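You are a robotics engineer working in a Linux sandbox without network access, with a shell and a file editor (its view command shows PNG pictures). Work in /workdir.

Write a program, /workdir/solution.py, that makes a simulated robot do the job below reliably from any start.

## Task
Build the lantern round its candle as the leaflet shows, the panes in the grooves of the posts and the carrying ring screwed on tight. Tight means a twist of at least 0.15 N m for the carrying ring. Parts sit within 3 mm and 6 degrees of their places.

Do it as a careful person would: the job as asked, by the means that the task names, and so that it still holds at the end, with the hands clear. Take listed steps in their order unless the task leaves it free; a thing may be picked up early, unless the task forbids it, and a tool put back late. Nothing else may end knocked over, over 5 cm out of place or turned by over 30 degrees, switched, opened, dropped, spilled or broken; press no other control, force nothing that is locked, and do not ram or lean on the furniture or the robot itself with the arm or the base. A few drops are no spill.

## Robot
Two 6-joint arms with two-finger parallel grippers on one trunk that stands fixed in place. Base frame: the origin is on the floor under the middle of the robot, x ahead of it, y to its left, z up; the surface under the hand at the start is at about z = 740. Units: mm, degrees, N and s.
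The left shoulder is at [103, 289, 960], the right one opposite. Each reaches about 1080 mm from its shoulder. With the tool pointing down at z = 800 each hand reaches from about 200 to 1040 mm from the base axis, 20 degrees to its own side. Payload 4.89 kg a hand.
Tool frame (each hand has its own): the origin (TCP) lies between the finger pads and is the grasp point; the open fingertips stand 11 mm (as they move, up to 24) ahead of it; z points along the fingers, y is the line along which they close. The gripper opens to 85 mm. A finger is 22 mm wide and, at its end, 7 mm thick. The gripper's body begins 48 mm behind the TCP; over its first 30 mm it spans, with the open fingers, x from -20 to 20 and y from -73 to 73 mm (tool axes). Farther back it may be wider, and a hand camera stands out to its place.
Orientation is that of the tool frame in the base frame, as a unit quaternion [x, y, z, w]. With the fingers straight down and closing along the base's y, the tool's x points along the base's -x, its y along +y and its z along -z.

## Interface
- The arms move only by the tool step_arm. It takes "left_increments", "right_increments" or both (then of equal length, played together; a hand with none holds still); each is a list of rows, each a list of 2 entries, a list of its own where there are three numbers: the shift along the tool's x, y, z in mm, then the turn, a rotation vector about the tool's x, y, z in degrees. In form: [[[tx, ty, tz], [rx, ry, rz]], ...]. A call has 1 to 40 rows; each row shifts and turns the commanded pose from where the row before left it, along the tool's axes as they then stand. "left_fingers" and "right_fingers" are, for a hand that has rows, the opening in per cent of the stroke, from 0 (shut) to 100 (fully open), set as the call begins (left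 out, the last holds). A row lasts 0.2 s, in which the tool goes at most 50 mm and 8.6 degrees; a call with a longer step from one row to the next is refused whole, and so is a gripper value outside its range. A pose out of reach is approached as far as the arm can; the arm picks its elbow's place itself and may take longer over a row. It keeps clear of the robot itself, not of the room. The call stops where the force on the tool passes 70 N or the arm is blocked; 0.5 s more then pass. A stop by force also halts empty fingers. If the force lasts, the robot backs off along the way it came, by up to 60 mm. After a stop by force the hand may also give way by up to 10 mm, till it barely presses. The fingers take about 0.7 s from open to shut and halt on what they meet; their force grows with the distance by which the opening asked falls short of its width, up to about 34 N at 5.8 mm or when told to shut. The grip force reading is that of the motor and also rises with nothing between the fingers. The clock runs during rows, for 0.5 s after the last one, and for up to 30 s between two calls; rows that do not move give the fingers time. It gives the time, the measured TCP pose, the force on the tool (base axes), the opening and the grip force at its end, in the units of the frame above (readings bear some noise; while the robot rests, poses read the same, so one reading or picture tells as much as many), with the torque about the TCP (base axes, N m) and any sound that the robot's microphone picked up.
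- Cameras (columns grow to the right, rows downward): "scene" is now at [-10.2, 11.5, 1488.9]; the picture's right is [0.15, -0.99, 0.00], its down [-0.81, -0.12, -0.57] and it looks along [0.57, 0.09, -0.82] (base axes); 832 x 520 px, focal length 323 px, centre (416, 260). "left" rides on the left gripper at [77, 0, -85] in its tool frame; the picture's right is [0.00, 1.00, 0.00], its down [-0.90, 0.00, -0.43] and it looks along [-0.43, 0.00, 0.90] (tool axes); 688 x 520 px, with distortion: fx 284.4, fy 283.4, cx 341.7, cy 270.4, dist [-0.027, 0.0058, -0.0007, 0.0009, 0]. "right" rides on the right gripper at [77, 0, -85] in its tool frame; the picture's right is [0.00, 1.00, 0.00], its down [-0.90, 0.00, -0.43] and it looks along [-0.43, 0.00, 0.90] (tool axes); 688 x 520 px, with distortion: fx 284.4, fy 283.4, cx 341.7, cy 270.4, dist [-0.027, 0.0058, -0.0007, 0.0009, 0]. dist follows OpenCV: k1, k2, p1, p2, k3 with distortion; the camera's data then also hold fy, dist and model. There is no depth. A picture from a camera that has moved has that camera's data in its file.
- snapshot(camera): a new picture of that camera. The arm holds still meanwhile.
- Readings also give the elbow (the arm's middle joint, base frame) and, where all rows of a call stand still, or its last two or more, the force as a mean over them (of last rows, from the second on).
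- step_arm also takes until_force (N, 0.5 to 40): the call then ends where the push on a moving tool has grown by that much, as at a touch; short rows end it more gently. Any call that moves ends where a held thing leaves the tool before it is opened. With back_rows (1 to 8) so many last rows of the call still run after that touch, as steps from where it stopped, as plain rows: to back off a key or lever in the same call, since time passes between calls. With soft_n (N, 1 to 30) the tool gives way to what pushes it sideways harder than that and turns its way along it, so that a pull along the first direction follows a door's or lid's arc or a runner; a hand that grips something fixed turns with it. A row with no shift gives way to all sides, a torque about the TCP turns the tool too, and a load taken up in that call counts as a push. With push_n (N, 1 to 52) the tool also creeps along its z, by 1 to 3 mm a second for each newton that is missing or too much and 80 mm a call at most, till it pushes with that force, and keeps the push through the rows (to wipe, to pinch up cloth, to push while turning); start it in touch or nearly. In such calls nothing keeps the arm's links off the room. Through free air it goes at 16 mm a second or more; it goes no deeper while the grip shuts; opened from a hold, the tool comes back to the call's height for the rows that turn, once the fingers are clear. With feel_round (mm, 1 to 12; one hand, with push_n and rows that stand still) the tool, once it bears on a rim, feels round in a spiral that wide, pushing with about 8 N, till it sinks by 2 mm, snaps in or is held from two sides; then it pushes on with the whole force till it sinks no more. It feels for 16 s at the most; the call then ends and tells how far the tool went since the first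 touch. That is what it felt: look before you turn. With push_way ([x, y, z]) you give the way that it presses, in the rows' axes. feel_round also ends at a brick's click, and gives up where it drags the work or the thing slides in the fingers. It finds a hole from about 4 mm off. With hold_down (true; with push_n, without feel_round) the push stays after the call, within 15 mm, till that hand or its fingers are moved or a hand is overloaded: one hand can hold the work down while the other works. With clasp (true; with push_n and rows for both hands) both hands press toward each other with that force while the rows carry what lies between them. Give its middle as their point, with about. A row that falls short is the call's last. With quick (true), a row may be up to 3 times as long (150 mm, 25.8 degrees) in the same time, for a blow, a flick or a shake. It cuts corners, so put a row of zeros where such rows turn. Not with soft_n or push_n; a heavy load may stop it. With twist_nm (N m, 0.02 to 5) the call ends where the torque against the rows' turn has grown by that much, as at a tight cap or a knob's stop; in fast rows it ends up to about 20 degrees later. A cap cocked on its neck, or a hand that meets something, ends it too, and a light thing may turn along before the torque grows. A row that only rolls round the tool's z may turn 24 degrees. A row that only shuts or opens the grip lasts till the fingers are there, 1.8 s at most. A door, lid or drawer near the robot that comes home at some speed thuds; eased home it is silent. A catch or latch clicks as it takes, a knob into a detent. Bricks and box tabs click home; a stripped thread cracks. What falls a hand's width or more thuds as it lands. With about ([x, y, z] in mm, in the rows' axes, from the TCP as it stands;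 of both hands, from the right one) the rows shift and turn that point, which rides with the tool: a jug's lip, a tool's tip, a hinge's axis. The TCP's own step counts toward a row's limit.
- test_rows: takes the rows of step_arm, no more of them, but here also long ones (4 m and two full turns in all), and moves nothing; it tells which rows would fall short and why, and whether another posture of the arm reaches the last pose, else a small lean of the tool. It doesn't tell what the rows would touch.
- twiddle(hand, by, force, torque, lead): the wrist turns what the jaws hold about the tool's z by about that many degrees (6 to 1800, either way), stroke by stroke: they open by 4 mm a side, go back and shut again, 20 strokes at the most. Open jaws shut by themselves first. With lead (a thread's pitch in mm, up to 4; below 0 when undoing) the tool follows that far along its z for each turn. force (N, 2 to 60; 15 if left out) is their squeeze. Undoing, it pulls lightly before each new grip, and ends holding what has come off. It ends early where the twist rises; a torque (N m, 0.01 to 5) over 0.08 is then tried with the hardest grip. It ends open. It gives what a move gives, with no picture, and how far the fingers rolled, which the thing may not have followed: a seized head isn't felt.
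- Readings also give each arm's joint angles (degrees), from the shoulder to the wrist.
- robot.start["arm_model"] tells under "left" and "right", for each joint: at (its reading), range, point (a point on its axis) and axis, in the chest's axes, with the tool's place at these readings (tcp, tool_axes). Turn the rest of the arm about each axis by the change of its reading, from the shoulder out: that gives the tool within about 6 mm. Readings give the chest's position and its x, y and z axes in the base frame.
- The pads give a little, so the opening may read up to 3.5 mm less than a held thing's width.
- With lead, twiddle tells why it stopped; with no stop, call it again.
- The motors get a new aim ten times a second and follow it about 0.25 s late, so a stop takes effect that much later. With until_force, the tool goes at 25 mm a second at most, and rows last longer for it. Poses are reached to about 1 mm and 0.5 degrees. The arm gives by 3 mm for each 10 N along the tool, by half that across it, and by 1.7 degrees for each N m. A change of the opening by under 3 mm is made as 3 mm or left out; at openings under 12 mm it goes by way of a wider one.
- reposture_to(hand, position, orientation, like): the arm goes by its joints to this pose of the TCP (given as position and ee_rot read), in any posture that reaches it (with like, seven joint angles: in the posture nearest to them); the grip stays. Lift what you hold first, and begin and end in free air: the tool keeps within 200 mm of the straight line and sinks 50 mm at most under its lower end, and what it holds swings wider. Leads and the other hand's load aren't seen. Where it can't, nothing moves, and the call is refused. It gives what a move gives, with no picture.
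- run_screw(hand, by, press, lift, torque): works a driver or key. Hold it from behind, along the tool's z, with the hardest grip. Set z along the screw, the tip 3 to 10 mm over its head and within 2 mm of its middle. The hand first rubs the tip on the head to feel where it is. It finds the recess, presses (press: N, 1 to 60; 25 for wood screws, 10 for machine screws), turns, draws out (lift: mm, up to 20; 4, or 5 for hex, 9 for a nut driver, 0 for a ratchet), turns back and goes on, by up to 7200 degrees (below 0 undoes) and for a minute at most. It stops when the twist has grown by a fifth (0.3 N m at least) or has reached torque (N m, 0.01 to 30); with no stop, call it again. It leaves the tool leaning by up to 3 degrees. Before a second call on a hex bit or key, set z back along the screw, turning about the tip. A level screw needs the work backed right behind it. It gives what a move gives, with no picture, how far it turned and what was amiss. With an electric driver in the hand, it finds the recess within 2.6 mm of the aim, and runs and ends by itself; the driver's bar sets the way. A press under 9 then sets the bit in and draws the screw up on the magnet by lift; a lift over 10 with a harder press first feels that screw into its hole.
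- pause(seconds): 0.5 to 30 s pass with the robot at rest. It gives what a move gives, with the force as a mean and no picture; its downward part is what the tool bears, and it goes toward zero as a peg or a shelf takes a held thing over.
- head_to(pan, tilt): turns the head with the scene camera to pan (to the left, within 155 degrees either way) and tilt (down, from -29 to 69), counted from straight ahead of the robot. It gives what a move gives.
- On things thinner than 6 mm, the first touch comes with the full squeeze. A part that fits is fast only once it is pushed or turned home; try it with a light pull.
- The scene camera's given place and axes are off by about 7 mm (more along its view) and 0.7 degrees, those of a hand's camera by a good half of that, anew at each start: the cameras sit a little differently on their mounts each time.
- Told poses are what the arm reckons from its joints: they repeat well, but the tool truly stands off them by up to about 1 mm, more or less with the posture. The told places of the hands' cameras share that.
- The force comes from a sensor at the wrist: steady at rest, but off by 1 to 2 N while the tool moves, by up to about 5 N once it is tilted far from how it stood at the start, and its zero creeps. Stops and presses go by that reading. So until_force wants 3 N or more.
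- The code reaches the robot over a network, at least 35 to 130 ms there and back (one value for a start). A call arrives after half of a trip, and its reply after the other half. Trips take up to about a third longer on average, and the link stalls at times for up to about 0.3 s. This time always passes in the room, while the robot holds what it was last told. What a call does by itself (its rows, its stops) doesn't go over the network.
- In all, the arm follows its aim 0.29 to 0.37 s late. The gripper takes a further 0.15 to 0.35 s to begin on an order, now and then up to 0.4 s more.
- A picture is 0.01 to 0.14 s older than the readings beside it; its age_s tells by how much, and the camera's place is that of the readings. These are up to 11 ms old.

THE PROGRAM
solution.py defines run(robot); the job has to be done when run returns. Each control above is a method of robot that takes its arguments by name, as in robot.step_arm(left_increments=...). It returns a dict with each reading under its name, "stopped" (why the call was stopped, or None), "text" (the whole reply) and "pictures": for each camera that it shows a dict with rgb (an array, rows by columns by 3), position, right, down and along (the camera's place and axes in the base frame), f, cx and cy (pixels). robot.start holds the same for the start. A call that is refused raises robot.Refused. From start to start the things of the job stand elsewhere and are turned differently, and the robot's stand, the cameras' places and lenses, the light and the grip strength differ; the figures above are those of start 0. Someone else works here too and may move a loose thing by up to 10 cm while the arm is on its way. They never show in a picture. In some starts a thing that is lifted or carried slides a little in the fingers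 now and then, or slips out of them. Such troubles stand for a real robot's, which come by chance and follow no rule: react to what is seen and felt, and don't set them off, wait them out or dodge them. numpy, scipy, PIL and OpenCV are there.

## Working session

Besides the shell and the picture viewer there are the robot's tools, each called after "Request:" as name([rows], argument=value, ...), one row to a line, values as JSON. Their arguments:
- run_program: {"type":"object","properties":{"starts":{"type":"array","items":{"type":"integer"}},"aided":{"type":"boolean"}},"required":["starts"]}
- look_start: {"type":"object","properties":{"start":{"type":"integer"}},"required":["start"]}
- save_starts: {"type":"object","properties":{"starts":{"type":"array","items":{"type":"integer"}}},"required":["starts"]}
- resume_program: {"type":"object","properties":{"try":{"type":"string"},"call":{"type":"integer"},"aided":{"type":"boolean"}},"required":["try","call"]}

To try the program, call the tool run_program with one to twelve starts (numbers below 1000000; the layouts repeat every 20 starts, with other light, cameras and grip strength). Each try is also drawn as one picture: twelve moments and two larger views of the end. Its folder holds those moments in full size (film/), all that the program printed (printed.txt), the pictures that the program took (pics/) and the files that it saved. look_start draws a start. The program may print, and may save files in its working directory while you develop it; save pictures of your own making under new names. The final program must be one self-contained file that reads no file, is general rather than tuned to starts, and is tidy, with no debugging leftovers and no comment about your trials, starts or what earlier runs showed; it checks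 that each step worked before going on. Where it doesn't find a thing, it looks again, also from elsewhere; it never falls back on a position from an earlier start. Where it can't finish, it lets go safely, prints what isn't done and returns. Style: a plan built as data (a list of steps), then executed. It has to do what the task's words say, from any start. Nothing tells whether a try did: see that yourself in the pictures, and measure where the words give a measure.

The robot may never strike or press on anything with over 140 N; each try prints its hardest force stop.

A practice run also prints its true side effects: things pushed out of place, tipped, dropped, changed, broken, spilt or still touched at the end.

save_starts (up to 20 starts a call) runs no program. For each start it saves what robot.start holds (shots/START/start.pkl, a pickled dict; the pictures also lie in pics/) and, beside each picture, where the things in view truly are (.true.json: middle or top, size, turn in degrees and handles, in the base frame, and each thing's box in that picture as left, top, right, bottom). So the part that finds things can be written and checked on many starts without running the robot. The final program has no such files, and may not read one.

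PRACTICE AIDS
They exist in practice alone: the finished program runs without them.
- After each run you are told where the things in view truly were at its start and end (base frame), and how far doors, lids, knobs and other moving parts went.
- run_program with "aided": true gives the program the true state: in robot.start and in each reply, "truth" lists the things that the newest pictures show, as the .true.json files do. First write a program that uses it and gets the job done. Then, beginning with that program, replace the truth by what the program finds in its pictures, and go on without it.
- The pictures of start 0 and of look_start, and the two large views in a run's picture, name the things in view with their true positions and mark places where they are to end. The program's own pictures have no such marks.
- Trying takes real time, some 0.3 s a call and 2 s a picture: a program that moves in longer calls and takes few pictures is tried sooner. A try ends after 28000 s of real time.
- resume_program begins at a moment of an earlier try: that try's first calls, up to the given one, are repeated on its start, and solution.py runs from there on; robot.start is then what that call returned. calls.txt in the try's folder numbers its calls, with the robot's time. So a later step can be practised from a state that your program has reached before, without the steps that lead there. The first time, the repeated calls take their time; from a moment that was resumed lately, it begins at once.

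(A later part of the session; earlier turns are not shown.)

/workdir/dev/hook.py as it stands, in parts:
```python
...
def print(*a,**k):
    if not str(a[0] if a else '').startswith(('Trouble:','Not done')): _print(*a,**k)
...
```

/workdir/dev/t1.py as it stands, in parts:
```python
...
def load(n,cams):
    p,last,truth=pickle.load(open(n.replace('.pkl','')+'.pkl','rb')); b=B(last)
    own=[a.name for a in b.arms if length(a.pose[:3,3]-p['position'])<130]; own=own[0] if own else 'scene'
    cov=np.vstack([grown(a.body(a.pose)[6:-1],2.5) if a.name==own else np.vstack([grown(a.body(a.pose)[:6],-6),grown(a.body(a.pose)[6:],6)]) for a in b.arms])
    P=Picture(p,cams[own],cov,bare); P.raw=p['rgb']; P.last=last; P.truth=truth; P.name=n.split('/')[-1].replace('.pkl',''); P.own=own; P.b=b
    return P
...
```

Request:
run_program(starts=[60,61,62,63,64,65,66,67,68,69,70,71], aided=true)

```text
start 60: the program ran to its end; ended at 811 s after 329 calls; force stops 0; side effects: none; picture: runs/034_start60/film.png
truly, at the start (base frame, mm): battery candle middle [310.0, 84.0, 784.0], turned -82.0 degrees; corner post middle [399.0, 474.0, 838.0], turned -68.0 degrees; corner post middle [417.0, 430.0, 838.0], turned -68.0 degrees; corner post middle [435.0, 385.0, 838.0], turned -68.0 degrees; corner post middle [453.0, 341.0, 838.0], turned -68.0 degrees; framed pane middle [604.0, 425.0, 818.0], turned 16.0 degrees; framed pane middle [614.0, 388.0, 818.0], turned 16.0 degrees; framed pane middle [628.0, 340.0, 818.0], turned 16.0 degrees; framed pane middle [638.0, 304.0, 818.0], turned 16.0 degrees; lantern roof middle [396.0, -238.0, 778.0], turned 132.0 degrees; vent hood middle [541.0, -181.0, 745.0], turned -30.0 degrees; carrying ring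 middle [522.0, -19.0, 748.0], turned 136.0 degrees; leaflet middle [760.0, -153.0, 873.0], turned -96.0 degrees; pane holder middle [621.0, 364.0, 752.0], turned -74.0 degrees; post holder middle [426.0, 408.0, 754.0], turned -68.0 degrees; lantern base middle [490.0, 100.0, 757.0], turned -90.0 degrees
truly, at the end (base frame, mm): battery candle middle [490.0, 100.0, 811.0], turned -68.0 degrees; corner post middle [440.0, 150.0, 836.0], turned -90.0 degrees; corner post middle [440.0, 50.0, 836.0], turned 0.0 degrees; corner post middle [540.0, 50.0, 836.0], turned -179.0 degrees; framed pane middle [489.0, 150.0, 836.0], turned 0.0 degrees; framed pane middle [439.0, 101.0, 836.0], turned 90.0 degrees; framed pane middle [539.0, 101.0, 836.0], turned 90.0 degrees; framed pane middle [490.0, 50.0, 836.0], turned 0.0 degrees; lantern roof middle [490.0, 100.0, 945.0], turned 90.0 degrees; vent hood middle [507.0, 7.0, 752.0], turned -57.0 degrees; carrying ring middle [522.0, -19.0, 748.0], turned 137.0 degrees; post holder middle [426.0, 408.0, 754.0], turned -68.0 degrees
[ 68   153] ## DROP post at 0.98 [540.   19.5 894.2]
[ 69   155] !! do: Trouble dropped
[ 84   204] ## hunted post 0.98/0.92/0.70 [613.5  40.8 749. ] z.z=0.00 in None true [614.0, 41.0, 748.0] tilt 90 d=[-0.5 -0.2  1. ]
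[ 84   204] ## hand over post
[314   744] ## DROP vent hood at 0.63 [ 519.1   19.9 1017.3]
[315   747] !! do: Trouble dropped
[328   805] ## hunted vent hood 0.99/0.89/0.63 [506.2   6.2 752.9] z.z=0.97 in None true [507.0, 7.0, 752.0] tilt 15 d=[-0.8 -0.8  0.9]
[328   805] !! lay: Stuck the vent hood cannot be reached where it lies
[328   805] !! lay: Stuck the vent hood cannot be reached where it lies
[328   805] !! lay: Stuck the vent hood cannot be reached where it lies
[329   811] end; placed 10 real 1037 cpu 124

start 61: the program ran to its end; ended at 1807 s after 539 calls; force stops 0; side effects: lantern hood on the floor; picture: runs/034_start61/film.png
truly, at the start (base frame, mm): battery candle middle [424.0, 113.0, 784.0], turned 165.0 degrees; corner post middle [417.0, 347.0, 838.0], turned -110.0 degrees; corner post middle [401.0, 302.0, 838.0], turned -110.0 degrees; corner post middle [384.0, 257.0, 838.0], turned -110.0 degrees; corner post middle [368.0, 211.0, 838.0], turned -110.0 degrees; framed pane middle [559.0, 340.0, 818.0], turned -8.0 degrees; framed pane middle [553.0, 302.0, 818.0], turned -8.0 degrees; framed pane middle [546.0, 253.0, 818.0], turned -8.0 degrees; framed pane middle [541.0, 215.0, 818.0], turned -8.0 degrees; lantern roof middle [523.0, -196.0, 778.0], turned 163.0 degrees; vent hood middle [374.0, -108.0, 745.0], turned -171.0 degrees; carrying ring middle [378.0, -261.0, 748.0], turned 125.0 degrees; pane holder middle [550.0, 278.0, 752.0], turned -98.0 degrees; leaflet middle [810.0, -168.0, 873.0], turned -98.0 degrees; lantern base middle [540.0, 50.0, 757.0], turned -90.0 degrees; post holder middle [393.0, 279.0, 754.0], turned -110.0 degrees
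truly, at the end (base frame, mm): battery candle middle [539.0, 50.0, 811.0], turned -139.0 degrees; corner post middle [490.0, 100.0, 836.0], turned -90.0 degrees; corner post middle [590.0, 100.0, 836.0], turned 180.0 degrees; corner post middle [490.0, 0.0, 836.0], turned -180.0 degrees; corner post middle [590.0, 0.0, 836.0], turned 180.0 degrees; framed pane middle [540.0, 100.0, 836.0], turned 0.0 degrees; framed pane middle [490.0, 51.0, 836.0], turned -89.0 degrees; framed pane middle [590.0, 51.0, 836.0], turned -90.0 degrees; framed pane middle [541.0, 0.0, 836.0], turned -1.0 degrees; lantern roof middle [541.0, 50.0, 945.0], turned 90.0 degrees; vent hood middle [204.0, -228.0, 5.0], turned -130.0 degrees; carrying ring middle [378.0, -266.0, 748.0], turned 154.0 degrees; post holder middle [393.0, 279.0, 754.0], turned -110.0 degrees
[ 43   112] ## DROP candle at 0.38 [461.7  91.6 858.1]
[ 44   114] !! do: Trouble dropped
[ 57   147] ## hunted candle 0.90/0.98/0.83 [325.8 102.3 765.5] z.z=-0.00 in None true [327.0, 102.0, 765.0] tilt 91 d=[-1.2  0.3  0.5]
[ 90   230] ## DROP post at 0.43 [450.8  66.7 948.3]
[ 91   232] !! do: Trouble dropped
[103   277] ## hunted post 0.95/0.73/0.52 [449.6  66.8 821.7] z.z=1.00 in None true [450.0, 67.0, 822.0] tilt 0 d=[-0.4 -0.2 -0.3]
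[138   372] ## DROP post at 0.23 [398.4 210.  912.7]
[139   374] !! do: Trouble dropped
[151   401] ## hunted post 0.98/0.83/0.63 [487.7 176.2 748.6] z.z=-0.00 in None true [488.0, 176.0, 748.0] tilt 90 d=[-0.3  0.2  0.6]
[323   806] ## DROP roof at 0.65 [ 525.2  -72.4 1020.4]
[324   808] !! do: Trouble dropped
[335   839] ## hunted roof 0.99/0.73/0.45 [417.8 -46.4 795.6] z.z=0.98 in None true [418.0, -46.0, 795.0] tilt 11 d=[-0.2 -0.4  0.6]
[372   953] ## DROP vent hood at 0.97 [ 534.3   47.2 1029. ]
[373   955] !! do: Trouble dropped
[430  1226] !! hunt: Stuck the vent hood is not found
[486  1495] !! hunt: Stuck the vent hood is not found
[538  1783] !! hunt: Stuck the vent hood is not found
[539  1807] end; placed 10 real 2470 cpu 739

start 62: the program ran to its end; ended at 1519 s after 656 calls; force stops 0; side effects: none; picture: runs/034_start62/film.png
truly, at the start (base frame, mm): battery candle middle [363.0, 15.0, 784.0], turned -121.0 degrees; corner post middle [339.0, 296.0, 838.0], turned -65.0 degrees; corner post middle [360.0, 252.0, 838.0], turned -65.0 degrees; corner post middle [380.0, 209.0, 838.0], turned -65.0 degrees; corner post middle [400.0, 165.0, 838.0], turned -65.0 degrees; framed pane middle [581.0, 297.0, 818.0], turned -17.0 degrees; framed pane middle [570.0, 261.0, 818.0], turned -17.0 degrees; framed pane middle [556.0, 213.0, 818.0], turned -17.0 degrees; framed pane middle [544.0, 177.0, 818.0], turned -17.0 degrees; lantern roof middle [417.0, -413.0, 778.0], turned 92.0 degrees; vent hood middle [515.0, -228.0, 745.0], turned 6.0 degrees; carrying ring middle [390.0, -132.0, 748.0], turned -81.0 degrees; pane holder middle [563.0, 237.0, 752.0], turned -107.0 degrees; leaflet middle [754.0, -221.0, 873.0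], turned -109.0 degrees; lantern base middle [490.0, 0.0, 757.0], turned -90.0 degrees; post holder middle [370.0, 230.0, 754.0], turned -65.0 degrees
truly, at the end (base frame, mm): battery candle middle [490.0, 0.0, 811.0], turned -128.0 degrees; corner post middle [440.0, 50.0, 836.0], turned -91.0 degrees; corner post middle [540.0, 49.0, 836.0], turned -1.0 degrees; corner post middle [440.0, -50.0, 836.0], turned -1.0 degrees; corner post middle [540.0, -51.0, 836.0], turned -1.0 degrees; framed pane middle [490.0, 50.0, 836.0], turned -1.0 degrees; framed pane middle [440.0, 0.0, 836.0], turned -91.0 degrees; framed pane middle [540.0, -1.0, 836.0], turned -91.0 degrees; framed pane middle [490.0, -50.0, 836.0], turned -1.0 degrees; lantern roof middle [490.0, 0.0, 945.0], turned 89.0 degrees; vent hood middle [490.0, 0.0, 970.0], turned 123.0 degrees; carrying ring middle [490.0, 0.0, 1001.0], turned 34.0 degrees
[ 38   103] !! sight: Trouble the candle is not where it was seen
[ 50   134] ## hunted candle 0.88/0.94/0.65 [306.8  34.9 785.7] z.z=1.00 in None true [307.0, 35.0, 784.0] tilt 0 d=[-0.2 -0.1  1.7]
[ 83   216] ## DROP post at 0.98 [539.6 -80.2 893.3]
[ 84   218] !! do: Trouble dropped
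[ 96   261] ## hunted post 0.92/0.80/0.63 [539.1 -80.2 822.9] z.z=1.00 in None true [540.0, -80.0, 822.0] tilt 0 d=[-0.9 -0.2  0.9]
[308   747] ## straighten
[472  1059] !! set_in: Stuck the roof does not go in
[506  1160] ## DROP vent hood at 0.99 [ 490.1   -5.2 1035.6]
[507  1162] !! do: Trouble dropped
[518  1187] ## hunted vent hood 0.98/0.89/0.76 [ 456.9 -185.5  746.7] z.z=1.00 in None true [458.0, -185.0, 745.0] tilt 0 d=[-1.1 -0.5  1.7]
The lantern is built.
[656  1519] end; placed 12 real 1911 cpu 252

start 63: the program ran to its end; ended at 1176 s after 469 calls; force stops 0; side effects: none; picture: runs/034_start63/film.png
truly, at the start (base frame, mm): battery candle middle [703.0, -157.0, 784.0], turned -94.0 degrees; corner post middle [457.0, 228.0, 838.0], turned -77.0 degrees; corner post middle [468.0, 182.0, 838.0], turned -77.0 degrees; corner post middle [479.0, 135.0, 838.0], turned -77.0 degrees; corner post middle [490.0, 88.0, 838.0], turned -77.0 degrees; framed pane middle [628.0, 234.0, 818.0], turned -8.0 degrees; framed pane middle [623.0, 196.0, 818.0], turned -8.0 degrees; framed pane middle [616.0, 147.0, 818.0], turned -8.0 degrees; framed pane middle [611.0, 109.0, 818.0], turned -8.0 degrees; lantern roof middle [564.0, -492.0, 778.0], turned 30.0 degrees; vent hood middle [421.0, -127.0, 745.0], turned 133.0 degrees; carrying ring middle [456.0, -302.0, 748.0], turned 54.0 degrees; post holder middle [473.0, 158.0, 754.0], turned -77.0 degrees; pane holder middle [620.0, 172.0, 752.0], turned -98.0 degrees; lantern base middle [590.0, -100.0, 757.0], turned -90.0 degrees; leaflet middle [897.0, -408.0, 873.0], turned -99.0 degrees
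truly, at the end (base frame, mm): battery candle middle [590.0, -100.0, 811.0], turned -80.0 degrees; corner post middle [540.0, -50.0, 836.0], turned -91.0 degrees; corner post middle [640.0, -50.0, 836.0], turned -91.0 degrees; corner post middle [540.0, -150.0, 836.0], turned -1.0 degrees; corner post middle [640.0, -150.0, 836.0], turned -1.0 degrees; framed pane middle [591.0, -50.0, 836.0], turned -1.0 degrees; framed pane middle [540.0, -99.0, 836.0], turned -91.0 degrees; framed pane middle [640.0, -100.0, 836.0], turned -91.0 degrees; framed pane middle [590.0, -150.0, 836.0], turned -1.0 degrees; lantern roof middle [590.0, -100.0, 945.0], turned -1.0 degrees; vent hood middle [590.0, -100.0, 970.0], turned 113.0 degrees; carrying ring middle [590.0, -100.0, 1001.0], turned 128.0 degrees
[ 44   118] ## DROP candle at 0.29 [ 685.5 -146.5  860.5]
[ 45   120] !! do: Trouble dropped
[ 57   160] ## hunted candle 0.84/0.92/0.67 [ 685.  -145.6  785.8] z.z=1.00 in None true [684.0, -146.0, 784.0] tilt 0 d=[1.  0.4 1.8]
[139   342] ## DROP post at 0.53 [546.6  90.6 902.3]
[140   344] !! do: Trouble dropped
[152   372] ## hunted post 0.98/0.93/0.76 [393.5  97.8 749.3] z.z=-0.00 in None true [393.0, 97.0, 748.0] tilt 90 d=[0.5 0.8 1.3]
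[294   699] !! sight: Trouble the roof is not where it was seen
[306   742] ## hunted roof 0.99/0.65/0.49 [ 652.7 -493.7  780.1] z.z=1.00 in None true [652.0, -495.0, 778.0] tilt 0 d=[0.7 1.3 2.1]
[317   790] ## DROP roof at 0.21 [ 652.4 -493.1  974.2]
[318   793] !! do: Trouble dropped
[329   829] ## hunted roof 0.99/0.62/0.46 [ 654.1 -492.8  779.4] z.z=1.00 in None true [653.0, -494.0, 778.0] tilt 0 d=[1.1 1.2 1.4]
The lantern is built.
[469  1176] end; placed 12 real 1542 cpu 196

start 64: the program ran to its end; ended at 1351 s after 532 calls; force stops 0; side effects: none; picture: runs/034_start64/film.png
truly, at the start (base frame, mm): battery candle middle [432.0, -359.0, 784.0], turned -48.0 degrees; corner post middle [403.0, 303.0, 838.0], turned -76.0 degrees; corner post middle [415.0, 256.0, 838.0], turned -76.0 degrees; corner post middle [427.0, 210.0, 838.0], turned -76.0 degrees; corner post middle [439.0, 163.0, 838.0], turned -76.0 degrees; framed pane middle [605.0, 395.0, 818.0], turned -14.0 degrees; framed pane middle [595.0, 358.0, 818.0], turned -14.0 degrees; framed pane middle [583.0, 309.0, 818.0], turned -14.0 degrees; framed pane middle [574.0, 272.0, 818.0], turned -14.0 degrees; lantern roof middle [609.0, -184.0, 778.0], turned 170.0 degrees; vent hood middle [443.0, -232.0, 745.0], turned 56.0 degrees; carrying ring middle [368.0, -39.0, 748.0], turned 39.0 degrees; leaflet middle [833.0, -190.0, 873.0], turned -94.0 degrees; pane holder middle [589.0, 333.0, 752.0], turned -104.0 degrees; lantern base middle [540.0, 50.0, 757.0], turned -90.0 degrees; post holder middle [421.0, 233.0, 754.0], turned -76.0 degrees
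truly, at the end (base frame, mm): battery candle middle [540.0, 51.0, 811.0], turned -32.0 degrees; corner post middle [490.0, 100.0, 836.0], turned -91.0 degrees; corner post middle [590.0, 99.0, 836.0], turned 0.0 degrees; corner post middle [490.0, 0.0, 836.0], turned -1.0 degrees; corner post middle [590.0, -1.0, 836.0], turned -1.0 degrees; framed pane middle [541.0, 100.0, 836.0], turned -1.0 degrees; framed pane middle [490.0, 51.0, 836.0], turned -91.0 degrees; framed pane middle [590.0, 50.0, 836.0], turned -91.0 degrees; framed pane middle [540.0, 0.0, 836.0], turned -1.0 degrees; lantern roof middle [540.0, 50.0, 945.0], turned 179.0 degrees; vent hood middle [540.0, 50.0, 970.0], turned -126.0 degrees; carrying ring middle [540.0, 50.0, 1001.0], turned 129.0 degrees
[ 89   226] !! follow: Trouble the post slipped out of the fingers
[101   257] ## hunted post 0.84/0.75/0.56 [429.8 204.  839.7] z.z=1.00 in post holder true [429.0, 204.0, 850.0] tilt 0 d=[  0.8   0.  -10.3]
[294   714] ## DROP vent hood at 0.70 [ 508.9  -25.5 1039.5]
[295   716] !! do: Trouble dropped
[306   735] ## hunted vent hood 0.98/0.79/0.67 [ 424.8 -142.7  747.2] z.z=1.00 in None true [424.0, -143.0, 745.0] tilt 180 d=[0.8 0.3 2.2]
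[320   777] !! follow: Trouble the vent hood slipped out of the fingers
[331   802] ## hunted vent hood 0.98/0.86/0.76 [ 393.6 -134.7  747.2] z.z=1.00 in None true [392.0, -135.0, 745.0] tilt 180 d=[1.6 0.3 2.2]
[366   901] !! follow: Trouble the carrying ring slipped out of the fingers
[377   952] ## hunted carrying ring 0.97/0.68/0.45 [424.6 -44.8 749.8] z.z=-0.20 in None true [423.0, -46.0, 748.0] tilt 102 d=[1.6 1.2 1.8]
[409  1031] !! follow: Trouble the carrying ring slipped out of the fingers
[421  1076] ## hunted carrying ring 0.95/0.66/0.50 [ 522.7 -307.1  749.6] z.z=-0.19 in None true [521.0, -307.0, 748.0] tilt 102 d=[ 1.7 -0.1  1.6]
[423  1082] !! travel: Trouble the right arm finds no clear way
The lantern is built.
[532  1351] end; placed 12 real 1719 cpu 227

start 65: the program ran to its end; ended at 1276 s after 501 calls; force stops 0; side effects: none; picture: runs/034_start65/film.png
truly, at the start (base frame, mm): battery candle middle [418.0, -136.0, 784.0], turned -18.0 degrees; corner post middle [310.0, 227.0, 838.0], turned -92.0 degrees; corner post middle [309.0, 179.0, 838.0], turned -92.0 degrees; corner post middle [308.0, 131.0, 838.0], turned -92.0 degrees; corner post middle [306.0, 83.0, 838.0], turned -92.0 degrees; framed pane middle [603.0, 290.0, 818.0], turned 14.0 degrees; framed pane middle [612.0, 253.0, 818.0], turned 14.0 degrees; framed pane middle [624.0, 205.0, 818.0], turned 14.0 degrees; framed pane middle [633.0, 168.0, 818.0], turned 14.0 degrees; lantern roof middle [474.0, -289.0, 778.0], turned -80.0 degrees; vent hood middle [409.0, -438.0, 745.0], turned 110.0 degrees; carrying ring middle [326.0, -330.0, 748.0], turned 69.0 degrees; leaflet middle [735.0, -230.0, 873.0], turned -109.0 degrees; pane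 holder middle [618.0, 229.0, 752.0], turned -76.0 degrees; lantern base middle [490.0, 0.0, 757.0], turned -90.0 degrees; post holder middle [308.0, 155.0, 754.0], turned -92.0 degrees
truly, at the end (base frame, mm): battery candle middle [490.0, -1.0, 811.0], turned -19.0 degrees; corner post middle [440.0, 50.0, 836.0], turned -91.0 degrees; corner post middle [540.0, 49.0, 836.0], turned -1.0 degrees; corner post middle [440.0, -50.0, 836.0], turned -1.0 degrees; corner post middle [540.0, -51.0, 836.0], turned -1.0 degrees; framed pane middle [491.0, 50.0, 836.0], turned -1.0 degrees; framed pane middle [440.0, 0.0, 836.0], turned -91.0 degrees; framed pane middle [540.0, -1.0, 836.0], turned -91.0 degrees; framed pane middle [490.0, -50.0, 836.0], turned -1.0 degrees; lantern roof middle [490.0, 0.0, 945.0], turned -91.0 degrees; vent hood middle [490.0, -1.0, 970.0], turned 118.0 degrees; carrying ring middle [490.0, 0.0, 1001.0], turned -51.0 degrees
[ 39   105] !! sight: Trouble the candle is not where it was seen
[ 51   135] ## hunted candle 0.88/0.95/0.71 [367.9 -99.  785.5] z.z=1.00 in None true [368.0, -99.0, 784.0] tilt 0 d=[-0.1 -0.   1.5]
[169   392] !! sight: Trouble the pane has moved
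[295   708] ## DROP roof at 0.42 [ 474.  -282.2 1022.3]
[296   711] !! do: Trouble dropped
[307   742] ## hunted roof 0.99/0.62/0.49 [ 474.2 -282.2  779. ] z.z=1.00 in None true [474.0, -282.0, 778.0] tilt 0 d=[ 0.2 -0.2  1. ]
[318   786] !! follow: Trouble the roof slipped out of the fingers
[329   818] ## hunted roof 0.99/0.61/0.49 [ 466.4 -237.2  779. ] z.z=1.00 in None true [466.0, -237.0, 778.0] tilt 0 d=[ 0.4 -0.2  1. ]
[385   981] !! follow: Trouble the carrying ring slipped out of the fingers
[396  1010] ## hunted carrying ring 0.96/0.77/0.58 [ 336.9 -312.6  749.2] z.z=-0.22 in None true [337.0, -313.0, 748.0] tilt 102 d=[-0.1  0.4  1.2]
[407  1046] !! follow: Trouble the carrying ring slipped out of the fingers
[418  1073] ## hunted carrying ring 0.97/0.70/0.52 [ 502.3 -285.   749.2] z.z=-0.22 in None true [501.0, -284.0, 748.0] tilt 102 d=[ 1.3 -1.   1.2]
The lantern is built.
[501  1276] end; placed 12 real 1732 cpu 230

start 66: the program ran to its end; ended at 1666 s after 543 calls; force stops 0; side effects: none; picture: runs/034_start66/film.png
truly, at the start (base frame, mm): battery candle middle [391.0, -201.0, 784.0], turned -21.0 degrees; corner post middle [403.0, 219.0, 838.0], turned -91.0 degrees; corner post middle [402.0, 171.0, 838.0], turned -91.0 degrees; corner post middle [401.0, 123.0, 838.0], turned -91.0 degrees; corner post middle [400.0, 75.0, 838.0], turned -91.0 degrees; framed pane middle [593.0, 269.0, 818.0], turned 22.0 degrees; framed pane middle [608.0, 234.0, 818.0], turned 22.0 degrees; framed pane middle [627.0, 188.0, 818.0], turned 22.0 degrees; framed pane middle [642.0, 152.0, 818.0], turned 22.0 degrees; lantern roof middle [572.0, -286.0, 778.0], turned -172.0 degrees; vent hood middle [375.0, -428.0, 745.0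], turned -127.0 degrees; carrying ring middle [416.0, -291.0, 748.0], turned 9.0 degrees; leaflet middle [809.0, -263.0, 873.0], turned -101.0 degrees; pane holder middle [618.0, 211.0, 752.0], turned -68.0 degrees; post holder middle [401.0, 147.0, 754.0], turned -91.0 degrees; lantern base middle [490.0, -50.0, 757.0], turned -90.0 degrees
truly, at the end (base frame, mm): battery candle middle [490.0, -51.0, 811.0], turned -27.0 degrees; corner post middle [440.0, 0.0, 836.0], turned -179.0 degrees; corner post middle [540.0, -1.0, 836.0], turned 0.0 degrees; corner post middle [440.0, -100.0, 836.0], turned 0.0 degrees; corner post middle [540.0, -101.0, 836.0], turned -180.0 degrees; framed pane middle [490.0, -1.0, 836.0], turned 0.0 degrees; framed pane middle [440.0, -51.0, 836.0], turned 90.0 degrees; framed pane middle [539.0, -51.0, 836.0], turned 90.0 degrees; framed pane middle [489.0, -101.0, 836.0], turned 0.0 degrees; lantern roof middle [482.0, -62.0, 957.0], turned -180.0 degrees; vent hood middle [375.0, -428.0, 745.0], turned -127.0 degrees; carrying ring middle [416.0, -291.0, 748.0], turned 9.0 degrees
[ 44   118] ## DROP candle at 0.91 [486.  -57.3 857.5]
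[ 45   120] !! do: Trouble dropped
[ 57   173] ## hunted candle 0.89/0.99/0.82 [490.9 -48.2 815.8] z.z=0.97 in None true [491.0, -47.0, 815.0] tilt 14 d=[-0.1 -1.2  0.8]
[ 90   255] ## DROP post at 0.31 [396.5 -37.7 913.5]
[ 91   258] !! do: Trouble dropped
[104   296] ## hunted post 0.96/0.90/0.70 [ 392.2 -101.9  748.6] z.z=-0.00 in None true [393.0, -101.0, 748.0] tilt 90 d=[-0.8 -0.9  0.6]
[119   339] BASE MOVED [489.1 -54.2 740.6  -0.    0.2  -0.7]
[129   356] !! do: Trouble the post is not seen in its place
[139   402] ## hunted post 0.97/0.78/0.55 [ 537.2 -154.7  770.3] z.z=-0.12 in None true [538.0, -154.0, 770.0] tilt 83 d=[-0.8 -0.7  0.3]
[154   452] BASE MOVED [488.6 -50.5 740.6  -0.    0.1   0. ]
[222   590] ## DROP post at 0.76 [463.3  84.5 899.6]
[223   592] !! do: Trouble dropped
[235   641] ## hunted post 0.89/0.94/0.77 [374.6  93.9 777.8] z.z=0.00 in None true [376.0, 95.0, 776.0] tilt 90 d=[-1.4 -1.1  1.8]
[248   681] BASE MOVED [490.  -51.2 740.6  -0.    0.1  -0.2]
[394   986] ## DROP roof at 0.94 [ 481.6  -62.6 1009.5]
[395   988] !! do: Trouble dropped
[442  1193] !! hunt: Stuck the roof is not found
[490  1408] !! hunt: Stuck the roof is not found
[542  1654] !! hunt: Stuck the roof is not found
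[543  1666] end; placed 9 real 2125 cpu 534

start 67: the program ran to its end; ended at 1343 s after 420 calls; force stops 0; side effects: none; picture: runs/034_start67/film.png
truly, at the start (base frame, mm): battery candle middle [522.0, -438.0, 784.0], turned 114.0 degrees; corner post middle [458.0, 314.0, 838.0], turned -100.0 degrees; corner post middle [449.0, 267.0, 838.0], turned -100.0 degrees; corner post middle [441.0, 220.0, 838.0], turned -100.0 degrees; corner post middle [432.0, 173.0, 838.0], turned -100.0 degrees; framed pane middle [707.0, 330.0, 818.0], turned -17.0 degrees; framed pane middle [696.0, 294.0, 818.0], turned -17.0 degrees; framed pane middle [681.0, 246.0, 818.0], turned -17.0 degrees; framed pane middle [670.0, 209.0, 818.0], turned -17.0 degrees; lantern roof middle [567.0, -234.0, 778.0], turned -160.0 degrees; vent hood middle [422.0, 58.0, 745.0], turned -59.0 degrees; carrying ring middle [424.0, -84.0, 748.0], turned -138.0 degrees; post holder middle [445.0, 244.0, 754.0], turned -100.0 degrees; leaflet middle [872.0, -337.0, 873.0], turned -98.0 degrees; pane holder middle [688.0, 270.0, 752.0], turned -107.0 degrees; lantern base middle [590.0, 0.0, 757.0], turned -90.0 degrees
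truly, at the end (base frame, mm): battery candle middle [590.0, 0.0, 811.0], turned 122.0 degrees; corner post middle [540.0, 50.0, 836.0], turned -90.0 degrees; corner post middle [640.0, 50.0, 836.0], turned -180.0 degrees; corner post middle [540.0, -50.0, 836.0], turned -179.0 degrees; corner post middle [640.0, -50.0, 836.0], turned 179.0 degrees; framed pane middle [590.0, 50.0, 836.0], turned 0.0 degrees; framed pane middle [540.0, 0.0, 836.0], turned -90.0 degrees; framed pane middle [640.0, 0.0, 836.0], turned -90.0 degrees; framed pane middle [590.0, -50.0, 836.0], turned 0.0 degrees; lantern roof middle [601.0, -9.0, 957.0], turned 180.0 degrees; vent hood middle [422.0, 58.0, 745.0], turned -59.0 degrees; carrying ring middle [424.0, -84.0, 748.0], turned -138.0 degrees
[244   608] ## DROP roof at 0.94 [ 600.6   -8.7 1009.4]
[245   610] !! do: Trouble dropped
[299   837] !! hunt: Stuck the roof is not found
[357  1075] !! hunt: Stuck the roof is not found
[419  1331] !! hunt: Stuck the roof is not found
[420  1343] end; placed 9 real 1933 cpu 485

start 68: the program ran to its end; ended at 1121 s after 443 calls; force stops 0; side effects: none; picture: runs/034_start68/film.png
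truly, at the start (base frame, mm): battery candle middle [481.0, -201.0, 784.0], turned -94.0 degrees; corner post middle [533.0, 380.0, 838.0], turned -97.0 degrees; corner post middle [528.0, 332.0, 838.0], turned -97.0 degrees; corner post middle [522.0, 284.0, 838.0], turned -97.0 degrees; corner post middle [517.0, 237.0, 838.0], turned -97.0 degrees; framed pane middle [678.0, 296.0, 818.0], turned 38.0 degrees; framed pane middle [701.0, 266.0, 818.0], turned 38.0 degrees; framed pane middle [732.0, 226.0, 818.0], turned 38.0 degrees; framed pane middle [755.0, 196.0, 818.0], turned 38.0 degrees; lantern roof middle [672.0, -209.0, 778.0], turned 28.0 degrees; vent hood middle [485.0, 38.0, 745.0], turned -136.0 degrees; carrying ring middle [522.0, -53.0, 748.0], turned -167.0 degrees; pane holder middle [716.0, 246.0, 752.0], turned -52.0 degrees; post holder middle [525.0, 308.0, 754.0], turned -97.0 degrees; lantern base middle [640.0, 50.0, 757.0], turned -90.0 degrees; leaflet middle [945.0, -199.0, 873.0], turned -100.0 degrees
truly, at the end (base frame, mm): battery candle middle [640.0, 50.0, 811.0], turned -86.0 degrees; corner post middle [590.0, 100.0, 836.0], turned 89.0 degrees; corner post middle [690.0, 99.0, 836.0], turned 180.0 degrees; corner post middle [590.0, 0.0, 836.0], turned 179.0 degrees; corner post middle [690.0, -1.0, 836.0], turned 179.0 degrees; framed pane middle [640.0, 100.0, 836.0], turned -1.0 degrees; framed pane middle [590.0, 51.0, 836.0], turned 89.0 degrees; framed pane middle [690.0, 50.0, 836.0], turned 89.0 degrees; framed pane middle [640.0, 0.0, 836.0], turned -1.0 degrees; lantern roof middle [640.0, 50.0, 945.0], turned -1.0 degrees; vent hood middle [640.0, 49.0, 970.0], turned -131.0 degrees; carrying ring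 middle [640.0, 50.0, 1001.0], turned -48.0 degrees; post holder middle [525.0, 308.0, 754.0], turned -97.0 degrees
[ 89   221] ## DROP post at 0.69 [593.8  24.5 914.8]
[ 90   224] !! do: Trouble dropped
[102   253] ## hunted post 0.98/0.96/0.78 [522.2  93.4 749.1] z.z=-0.00 in None true [522.0, 93.0, 748.0] tilt 90 d=[0.2 0.4 1.1]
[158   380] ## DROP post at 0.67 [577.4 189.3 902.4]
[159   383] !! do: Trouble dropped
[171   419] ## hunted post 0.97/0.96/0.83 [539.1 126.  749.1] z.z=0.00 in None true [538.0, 126.0, 748.0] tilt 90 d=[ 1.1 -0.   1.1]
The lantern is built.
[443  1121] end; placed 12 real 1516 cpu 180

start 69: the program ran to its end; ended at 1445 s after 562 calls; force stops 0; side effects: none; picture: runs/034_start69/film.png
truly, at the start (base frame, mm): battery candle middle [342.0, -4.0, 784.0], turned 149.0 degrees; corner post middle [347.0, 331.0, 838.0], turned -101.0 degrees; corner post middle [338.0, 284.0, 838.0], turned -101.0 degrees; corner post middle [329.0, 237.0, 838.0], turned -101.0 degrees; corner post middle [319.0, 190.0, 838.0], turned -101.0 degrees; framed pane middle [482.0, 342.0, 818.0], turned 13.0 degrees; framed pane middle [490.0, 305.0, 818.0], turned 13.0 degrees; framed pane middle [501.0, 256.0, 818.0], turned 13.0 degrees; framed pane middle [510.0, 219.0, 818.0], turned 13.0 degrees; lantern roof middle [501.0, -349.0, 778.0], turned 137.0 degrees; vent hood middle [601.0, -172.0, 745.0], turned -13.0 degrees; carrying ring middle [463.0, -203.0, 748.0], turned 28.0 degrees; lantern base middle [490.0, 0.0, 757.0], turned -90.0 degrees; leaflet middle [795.0, -207.0, 873.0], turned -102.0 degrees; pane holder middle [496.0, 280.0, 752.0], turned -77.0 degrees; post holder middle [333.0, 261.0, 754.0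], turned -101.0 degrees
truly, at the end (base frame, mm): battery candle middle [491.0, 0.0, 811.0], turned 151.0 degrees; corner post middle [440.0, 50.0, 836.0], turned 89.0 degrees; corner post middle [540.0, 50.0, 836.0], turned 179.0 degrees; corner post middle [440.0, -50.0, 836.0], turned 179.0 degrees; corner post middle [540.0, -50.0, 836.0], turned 178.0 degrees; framed pane middle [491.0, 50.0, 836.0], turned -1.0 degrees; framed pane middle [440.0, 1.0, 836.0], turned -91.0 degrees; framed pane middle [540.0, 0.0, 836.0], turned -91.0 degrees; framed pane middle [490.0, -50.0, 836.0], turned -1.0 degrees; lantern roof middle [490.0, 0.0, 945.0], turned 179.0 degrees; vent hood middle [491.0, 0.0, 970.0], turned -12.0 degrees; carrying ring middle [490.0, 0.0, 1001.0], turned 130.0 degrees; pane holder middle [496.0, 280.0, 752.0], turned -77.0 degrees
[ 45   116] ## DROP candle at 0.36 [366.1  -3.  859.6]
[ 46   119] !! do: Trouble dropped
[ 58   152] ## hunted candle 0.85/0.93/0.70 [365.7  -2.2 785.3] z.z=1.00 in None true [366.0, -3.0, 784.0] tilt 0 d=[-0.3  0.8  1.3]
[156   365] ## DROP post at 0.50 [389.  217.4 903. ]
[157   368] !! do: Trouble dropped
[169   403] ## hunted post 0.94/0.87/0.65 [427.4 165.4 748.9] z.z=0.00 in None true [429.0, 165.0, 748.0] tilt 90 d=[-1.6  0.4  0.9]
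[169   403] ## hand over post
[306   767] ## DROP roof at 0.65 [ 494.5 -148.7 1022.2]
[307   769] !! do: Trouble dropped
[318   801] ## hunted roof 0.98/0.56/0.37 [ 512.6 -156.   794.2] z.z=0.98 in None true [513.0, -157.0, 794.0] tilt 12 d=[-0.4  1.   0.2]
[352   907] ## DROP vent hood at 0.17 [ 601.1 -170.6  865. ]
[353   909] !! do: Trouble dropped
[365   939] ## hunted vent hood 0.99/0.96/0.84 [ 600.7 -170.5  746.4] z.z=1.00 in None true [601.0, -171.0, 745.0] tilt 0 d=[-0.3  0.5  1.4]
[422  1084] !! follow: Trouble the carrying ring slipped out of the fingers
[433  1129] ## hunted carrying ring 0.98/0.73/0.55 [ 493.  -317.7  748.7] z.z=-0.18 in None true [494.0, -319.0, 748.0] tilt 102 d=[-1.   1.3  0.7]
[464  1208] !! follow: Trouble the carrying ring slipped out of the fingers
[476  1238] ## hunted carrying ring 0.96/0.78/0.58 [ 431.6 -401.3  749. ] z.z=-0.22 in None true [433.0, -403.0, 748.0] tilt 102 d=[-1.4  1.7  1. ]
The lantern is built.
[562  1445] end; placed 12 real 1888 cpu 250

start 70: the program ran to its end; ended at 963 s after 393 calls; force stops 0; side effects: none; picture: runs/034_start70/film.png
truly, at the start (base frame, mm): battery candle middle [338.0, -487.0, 784.0], turned -93.0 degrees; corner post middle [433.0, 304.0, 838.0], turned -110.0 degrees; corner post middle [417.0, 259.0, 838.0], turned -110.0 degrees; corner post middle [400.0, 214.0, 838.0], turned -110.0 degrees; corner post middle [384.0, 169.0, 838.0], turned -110.0 degrees; framed pane middle [668.0, 226.0, 818.0], turned -16.0 degrees; framed pane middle [657.0, 190.0, 818.0], turned -16.0 degrees; framed pane middle [643.0, 142.0, 818.0], turned -16.0 degrees; framed pane middle [632.0, 105.0, 818.0], turned -16.0 degrees; lantern roof middle [399.0,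 -244.0, 778.0], turned -86.0 degrees; vent hood middle [466.0, -464.0, 745.0], turned -23.0 degrees; carrying ring middle [327.0, 75.0, 748.0], turned 105.0 degrees; leaflet middle [793.0, -356.0, 873.0], turned -110.0 degrees; pane holder middle [650.0, 166.0, 752.0], turned -106.0 degrees; lantern base middle [490.0, -50.0, 757.0], turned -90.0 degrees; post holder middle [408.0, 236.0, 754.0], turned -110.0 degrees
truly, at the end (base frame, mm): battery candle middle [490.0, -50.0, 811.0], turned -88.0 degrees; corner post middle [440.0, 0.0, 836.0], turned -91.0 degrees; corner post middle [540.0, 0.0, 836.0], turned -91.0 degrees; corner post middle [440.0, -100.0, 836.0], turned 179.0 degrees; corner post middle [540.0, -100.0, 836.0], turned 179.0 degrees; framed pane middle [490.0, 0.0, 836.0], turned -1.0 degrees; framed pane middle [440.0, -49.0, 836.0], turned -91.0 degrees; framed pane middle [540.0, -50.0, 836.0], turned -91.0 degrees; framed pane middle [489.0, -100.0, 836.0], turned -1.0 degrees; lantern roof middle [490.0, -50.0, 945.0], turned -91.0 degrees; vent hood middle [489.0, -50.0, 970.0], turned -17.0 degrees; carrying ring middle [490.0, -50.0, 1001.0], turned -119.0 degrees
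[114   268] ## DROP post at 0.67 [494.6 112.8 897.9]
[115   270] !! do: Trouble dropped
[127   301] ## hunted post 0.96/0.98/0.90 [522.3 192.7 749.1] z.z=-0.00 in None true [524.0, 192.0, 748.0] tilt 90 d=[-1.7  0.7  1.1]
The lantern is built.
[393   963] end; placed 12 real 1243 cpu 140

start 71: the program ran to its end; ended at 1004 s after 415 calls; force stops 0; side effects: none; picture: runs/034_start71/film.png
truly, at the start (base frame, mm): battery candle middle [393.0, -53.0, 784.0], turned 96.0 degrees; corner post middle [407.0, 262.0, 838.0], turned -91.0 degrees; corner post middle [406.0, 214.0, 838.0], turned -91.0 degrees; corner post middle [406.0, 167.0, 838.0], turned -91.0 degrees; corner post middle [405.0, 119.0, 838.0], turned -91.0 degrees; framed pane middle [558.0, 242.0, 818.0], turned -1.0 degrees; framed pane middle [558.0, 204.0, 818.0], turned -1.0 degrees; framed pane middle [557.0, 154.0, 818.0], turned -1.0 degrees; framed pane middle [557.0, 116.0, 818.0], turned -1.0 degrees; lantern roof middle [520.0, -162.0, 778.0], turned -101.0 degrees; vent hood middle [478.0, -334.0, 745.0], turned -159.0 degrees; carrying ring middle [381.0, -305.0, 748.0], turned -73.0 degrees; pane holder middle [558.0, 179.0, 752.0], turned -91.0 degrees; leaflet middle [812.0, -182.0, 873.0], turned -99.0 degrees; lantern base middle [540.0, 0.0, 757.0], turned -90.0 degrees; post holder middle [406.0, 190.0, 754.0], turned -91.0 degrees
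truly, at the end (base frame, mm): battery candle middle [540.0, 0.0, 811.0], turned 79.0 degrees; corner post middle [490.0, 50.0, 836.0], turned -91.0 degrees; corner post middle [590.0, 49.0, 836.0], turned -1.0 degrees; corner post middle [490.0, -50.0, 836.0], turned -1.0 degrees; corner post middle [590.0, -51.0, 836.0], turned -1.0 degrees; framed pane middle [540.0, 50.0, 836.0], turned -1.0 degrees; framed pane middle [490.0, 0.0, 836.0], turned -91.0 degrees; framed pane middle [590.0, -1.0, 836.0], turned -91.0 degrees; framed pane middle [539.0, -50.0, 836.0], turned -1.0 degrees; lantern roof middle [540.0, 0.0, 945.0], turned -91.0 degrees; vent hood middle [540.0, 0.0, 970.0], turned -133.0 degrees; carrying ring middle [540.0, 0.0, 1001.0], turned 126.0 degrees
[273   660] ## DROP vent hood at 0.78 [ 529.8  -35.6 1038.3]
[274   662] !! do: Trouble dropped
[285   683] ## hunted vent hood 0.98/0.98/0.90 [ 550.3 -371.1  746.6] z.z=1.00 in None true [552.0, -371.0, 745.0] tilt 0 d=[-1.7 -0.1  1.6]
The lantern is built.
[415  1004] end; placed 12 real 1363 cpu 167
```

```bash
cd /workdir; for r in 64 65 69; do echo == $r; awk '/== screw/{f=1} f' runs/034_start$r/dev.txt | grep -E "take|held|sounded|slipped|lay|in hand|miss" | cut -c1-170; done; python3 - <<'E'
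import pickle
log,st=pickle.load(open('/workdir/runs/034_start64/log.pkl','rb'))
T=[e[2]['truth'] for e in log if isinstance(e[2],dict) and e[2].get('truth')]
print([t for t in T[-1] if 'hood' in t['name'] or 'ring' in t['name']])
E
```

```text
== 64
[355   863] lay carrying ring
[356   872] take right carrying ring cost 336 tool tilt 46
[364   896] sounded -4.0 tips 0.7
[365   898] held 37.2 F 22.8 [-0.4  0.   0.4  0.  -0.   0. ]
[366   901] STOP stopped in row 11 (right hand): the held thing left the tool; the commanded pose is now the measured one
[366   901] !! follow: Trouble the carrying ring slipped out of the fingers
[377   952] lay carrying ring
[377   952] take right carrying ring cost 368 tool tilt 35
[385   976] sounded -2.6 tips 1.2
[386   977] held 37.2 F 22.5 [-0.1  0.   0.8  0.  -0.2 -0. ]
[389   986] in hand seen [ 3.8  0.1 -2.7  0.   5.5  0. ] used [ 4.1  0.  -2. ] ag 0.98/0.92/0.84 true [418.0, -272.0, 816.0] tilt 6 d=[ 0.8 -0.1  2. ]
[400  1007] take right carrying ring cost 0 tool tilt 0
[407  1024] held 6.8 F 22.9 [ 0.2  0.   0.9  0.  -0.1  0. ]
[409  1031] STOP stopped in row 14 (right hand): the held thing left the tool; the commanded pose is now the measured one
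[409  1031] !! follow: Trouble the carrying ring slipped out of the fingers
[421  1076] lay carrying ring
[421  1076] take right carrying ring cost 356 tool tilt 34
[423  1082] lay carrying ring
[423  1082] take right carrying ring cost 440 tool tilt 2
[431  1123] sounded -2.7 tips 1.0
[432  1125] held 37.2 F 22.0 [ 1.  -0.  -4.6 -0.   0.1  0. ]
[435  1130] in hand seen [ 1.5  0.6 -2.3 -0.2 -1.2  0.3] used [ 0.7  0.3 -2.6] ag 0.96/0.87/0.79 true [531.0, -389.0, 796.0] tilt 105 d=[-0.2  0.5  5.2]
[444  1144] lay carrying ring
[444  1144] take right carrying ring cost 356 tool tilt 36
[453  1166] sounded -2.7 tips 0.9
[454  1168] held 37.7 F 22.6 [-0.6  0.   0.1  0.  -0.2 -0. ]
[457  1175] in hand seen [ 2.8 -0.1 -3.3  0.6  0.7  0.4] used [ 3.1 -0.1 -2.4] ag 0.96/0.88/0.79 true [459.0, -473.0, 814.0] tilt 2 d=[ 3.1 -0.3  3.9]
[468  1196] take right carrying ring cost 0 tool tilt 0
[476  1215] held 6.8 F 22.7 [ 0.   0.   0.7  0.  -0.2  0. ]
[480  1227] in hand seen [ 0.1 -0.5  0.4 -0.4  2.3 -0. ] used [ 0.  -0.   0.4] ag 0.92/0.90/0.60 true [541.0, 51.0, 1050.0] tilt 0 d=[ 0.8 -1.4  0.1]
== 65
[373   936] lay carrying ring
[374   954] take right carrying ring cost 336 tool tilt 46
[383   976] sounded -1.3 tips 1.6
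[384   978] held 37.2 F 44.9 [-0.3 -0.   0.7 -0.   0.  -0. ]
[385   981] STOP stopped in row 12 (right hand): the held thing left the tool; the commanded pose is now the measured one
[385   981] !! follow: Trouble the carrying ring slipped out of the fingers
[396  1010] lay carrying ring
[396  1010] take right carrying ring cost 336 tool tilt 46
[404  1037] sounded -3.0 tips 1.0
[405  1038] held 37.2 F 44.3 [ 0.1  0.   0.1  0.  -0.2 -0. ]
[407  1046] STOP stopped in row 18 (right hand): the held thing left the tool; the commanded pose is now the measured one
[407  1046] !! follow: Trouble the carrying ring slipped out of the fingers
[418  1073] lay carrying ring
[418  1073] take right carrying ring cost 356 tool tilt 36
[426  1097] sounded -1.8 tips 1.3
[427  1099] held 37.6 F 45.0 [-0.4 -0.   0.4 -0.   0.  -0. ]
[430  1106] in hand seen [ 3.9  0.2 -6.7  0.3 -0.2  0. ] used [ 4.2  0.1 -6.1] ag 0.92/0.76/0.67 true [409.0, -246.0, 817.0] tilt 0 d=[ 0.9 -1.7  2.6]
[440  1126] take right carrying ring cost 0 tool tilt 0
[447  1144] held 6.7 F 45.0 [ 0.5  0.  -0.1  0.  -0.1  0. ]
[451  1154] in hand seen [ 1.3  0.2  0.5 -0.2  1.9 -0. ] used [0.5 0.1 0.5] ag 0.86/0.94/0.56 true [491.0, 0.0, 1048.0] tilt 0 d=[-0.3 -0.5 -0.1]
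== 69
[389   998] lay carrying ring
[390  1006] take right carrying ring cost 336 tool tilt 46
[398  1029] sounded -3.5 tips 0.9
[399  1031] held 37.1 F 39.6 [-0.   0.   0.6  0.   0.1  0. ]
[402  1039] in hand seen [ 3.3  0.9 -4.2 -0.2  0.4 -0. ] used [ 3.8  0.5 -3.6] ag 0.96/0.84/0.68 true [407.0, -211.0, 815.0] tilt 1 d=[0.6 0.5 3.4]
[413  1060] take right carrying ring cost 0 tool tilt 0
[420  1077] held 6.7 F 39.7 [-0.   0.   0.9  0.  -0.   0. ]
[422  1084] STOP stopped in row 13 (right hand): the held thing left the tool; the commanded pose is now the measured one
[422  1084] !! follow: Trouble the carrying ring slipped out of the fingers
[433  1129] lay carrying ring
[433  1129] take right carrying ring cost 348 tool tilt 44
[441  1158] sounded -4.0 tips -0.3
[442  1160] held 37.1 F 39.1 [ 1.1 -0.   1.9  0.  -0.2  0. ]
[445  1168] in hand seen [ 1.9  0.7 -5.6  0.2  1.8  0.1] used [ 2.3  0.6 -5. ] ag 0.97/0.85/0.70 true [442.0, -359.0, 815.0] tilt 2 d=[0.1 1.5 2.4]
[455  1188] take right carrying ring cost 0 tool tilt 0
[463  1205] held 6.7 F 39.9 [ 0.3  0.   0.8  0.  -0.4  0. ]
[464  1208] STOP stopped in row 9 (right hand): the held thing left the tool; the commanded pose is now the measured one
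[464  1208] !! follow: Trouble the carrying ring slipped out of the fingers
[476  1238] lay carrying ring
[476  1238] take right carrying ring cost 336 tool tilt 46
[487  1268] sounded -3.8 tips 1.2
[488  1270] held 37.1 F 39.9 [0.1 0.  1.1 0.  0.1 0. ]
[491  1278] in hand seen [ 2.5  1.1 -4.8 -0.2  0.2 -0. ] used [ 2.9  0.7 -4.2] ag 0.96/0.79/0.65 true [450.0, -343.0, 814.0] tilt 1 d=[0.5 1.4 3. ]
[501  1297] take right carrying ring cost 0 tool tilt 0
[508  1314] held 6.7 F 40.2 [-0.2  0.   1.   0.   0.1  0. ]
[512  1325] in hand seen [-0.7 -0.3  0.4 -0.3  3.7 -0. ] used [-0.1 -0.   0.5] ag 0.85/0.94/0.55 true [489.0, 0.0, 1051.0] tilt 0 d=[ 1.3  0.2 -1. ]
[{'name': 'vent hood', 'centre': [540.0, 50.0, 970.0], 'size': [52.0, 52.0, 11.0], 'yaw': -126.0, 'tilt': 180, 'foot_top_z': [964.0, 975.0]}, {'name': 'carrying ring', 'centre': [540.0, 50.0, 1001.0], 'size': [40.0, 23.0, 50.0], 'yaw': 129.0, 'tilt': 0, 'foot_top_z': [975.0, 1026.0]}]
```

```bash
cd /workdir; awk '/== set the roof/{f=1} /== put the vent/{f=0} f' runs/034_start62/dev.txt | cut -c1-200 | grep -v "feel free" | awk 'NR<16 || NR>62' | head -60
```

```text
[271   663] == set the roof on the posts
[273   672] take right roof cost 0 tool tilt 0
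[275   674]  cand roof 1p tumbled=False 1.00/0.63/0.49 [ 416. -413.  779.] 1.00 | 1.00/0.63/0.49 [ 416. -413.  779.] 1.00
[275   674] sight 1.00/0.63/0.49 [ 416.3 -413.1  779.2] tilt 0.0 true [417.0, -413.0, 778.0] tilt 0 d=[-0.7 -0.1  1.2]
[275   674]  cand carrying ring 1p tumbled=False 0.98/0.56/0.39 [ 390. -133.  749.] -0.22
[277   682]  cand roof 2p tumbled=False 1.00/0.61/0.48 [ 416. -413.  779.] 1.00 | 1.00/0.61/0.48 [ 416. -413.  779.] 1.00
[277   682] sight 1.00/0.61/0.48 [ 416.5 -412.9  779.2] tilt 0.0 true [417.0, -413.0, 778.0] tilt 0 d=[-0.5  0.1  1.2]
[280   694] held 34.1 F 43.6 [-0.5  0.   0.   0.  -0.2  0. ]
[284   705] in hand seen [ 0.4 -0.7  3.7  0.1 -0.1  2.1] used [ 0.  -0.1  3.7] ag 0.97/0.71/0.53 true [490.0, -1.0, 994.0] tilt 1 d=[-0.4  0.7  1. ]
[291   718] feel touch z 987.7 left 7.1 F [-0.2  0.1 -1. ]
[292   720] miss (0, 0)
[295   721] in hand seen [-0.2 -1.   3.8 -0.  -0.4  2.2] used [-0.1 -0.3  3.8] ag 0.97/0.71/0.52 true [490.0, -1.0, 996.0] tilt 0 d=[-0.3  0.8  0.8]
[299   731] feel touch z 988.0 left 6.5 F [-0.5  0.3 -0.8]
[300   733] miss (0, 1.5)
[303   735] in hand seen [ 0.  -0.7  3.9 -0.1 -0.2  2.2] used [-0.  -0.1  3.9] ag 0.97/0.72/0.53 true [490.0, 0.0, 997.0] tilt 0 d=[-0.7  0.4  0.5]
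[472  1059] !! set_in: Stuck the roof does not go in
[473  1065] == set the roof on the posts
[475  1072] take right roof cost 0 tool tilt 0
[477  1074]  cand roof 1p tumbled=False 1.00/0.63/0.48 [ 392. -511.  779.] 1.00 | 1.00/0.63/0.48 [ 392. -511.  779.] 1.00
[477  1074] sight 1.00/0.63/0.48 [ 392.5 -511.4  779.2] tilt 0.0 true [393.0, -511.0, 778.0] tilt 0 d=[-0.5 -0.4  1.2]
[477  1074]  cand carrying ring 1p tumbled=False 0.96/0.57/0.43 [ 390. -132.  749.] -0.22
[479  1082]  cand roof 2p tumbled=False 1.00/0.62/0.48 [ 393. -511.  779.] 1.00 | 0.99/0.62/0.48 [ 393. -511.  779.] 1.00
[479  1082] sight 1.00/0.61/0.48 [ 392.5 -511.3  779.2] tilt 0.0 true [393.0, -511.0, 778.0] tilt 0 d=[-0.5 -0.3  1.2]
[482  1094] held 34.1 F 44.0 [-0.2  0.   0.3  0.  -0.2  0. ]
[486  1106] in hand seen [ 0.3 -0.5 -0.6 -0.1  0.1  0. ] used [ 0.  -0.  -0.6] ag 0.97/0.69/0.50 true [490.0, -1.0, 997.0] tilt 0 d=[0.2 0.1 1.2]
[491  1119] feel touch z 971.6 left 5.2 F [-0.2 -0.2 -1.5]
[495  1123] check True 0.97/0.63/0.46 free 0.97/0.63/0.46 true [490.0, -1.0, 945.0] tilt 0 d=[-0.5  0.8  0.7]
```

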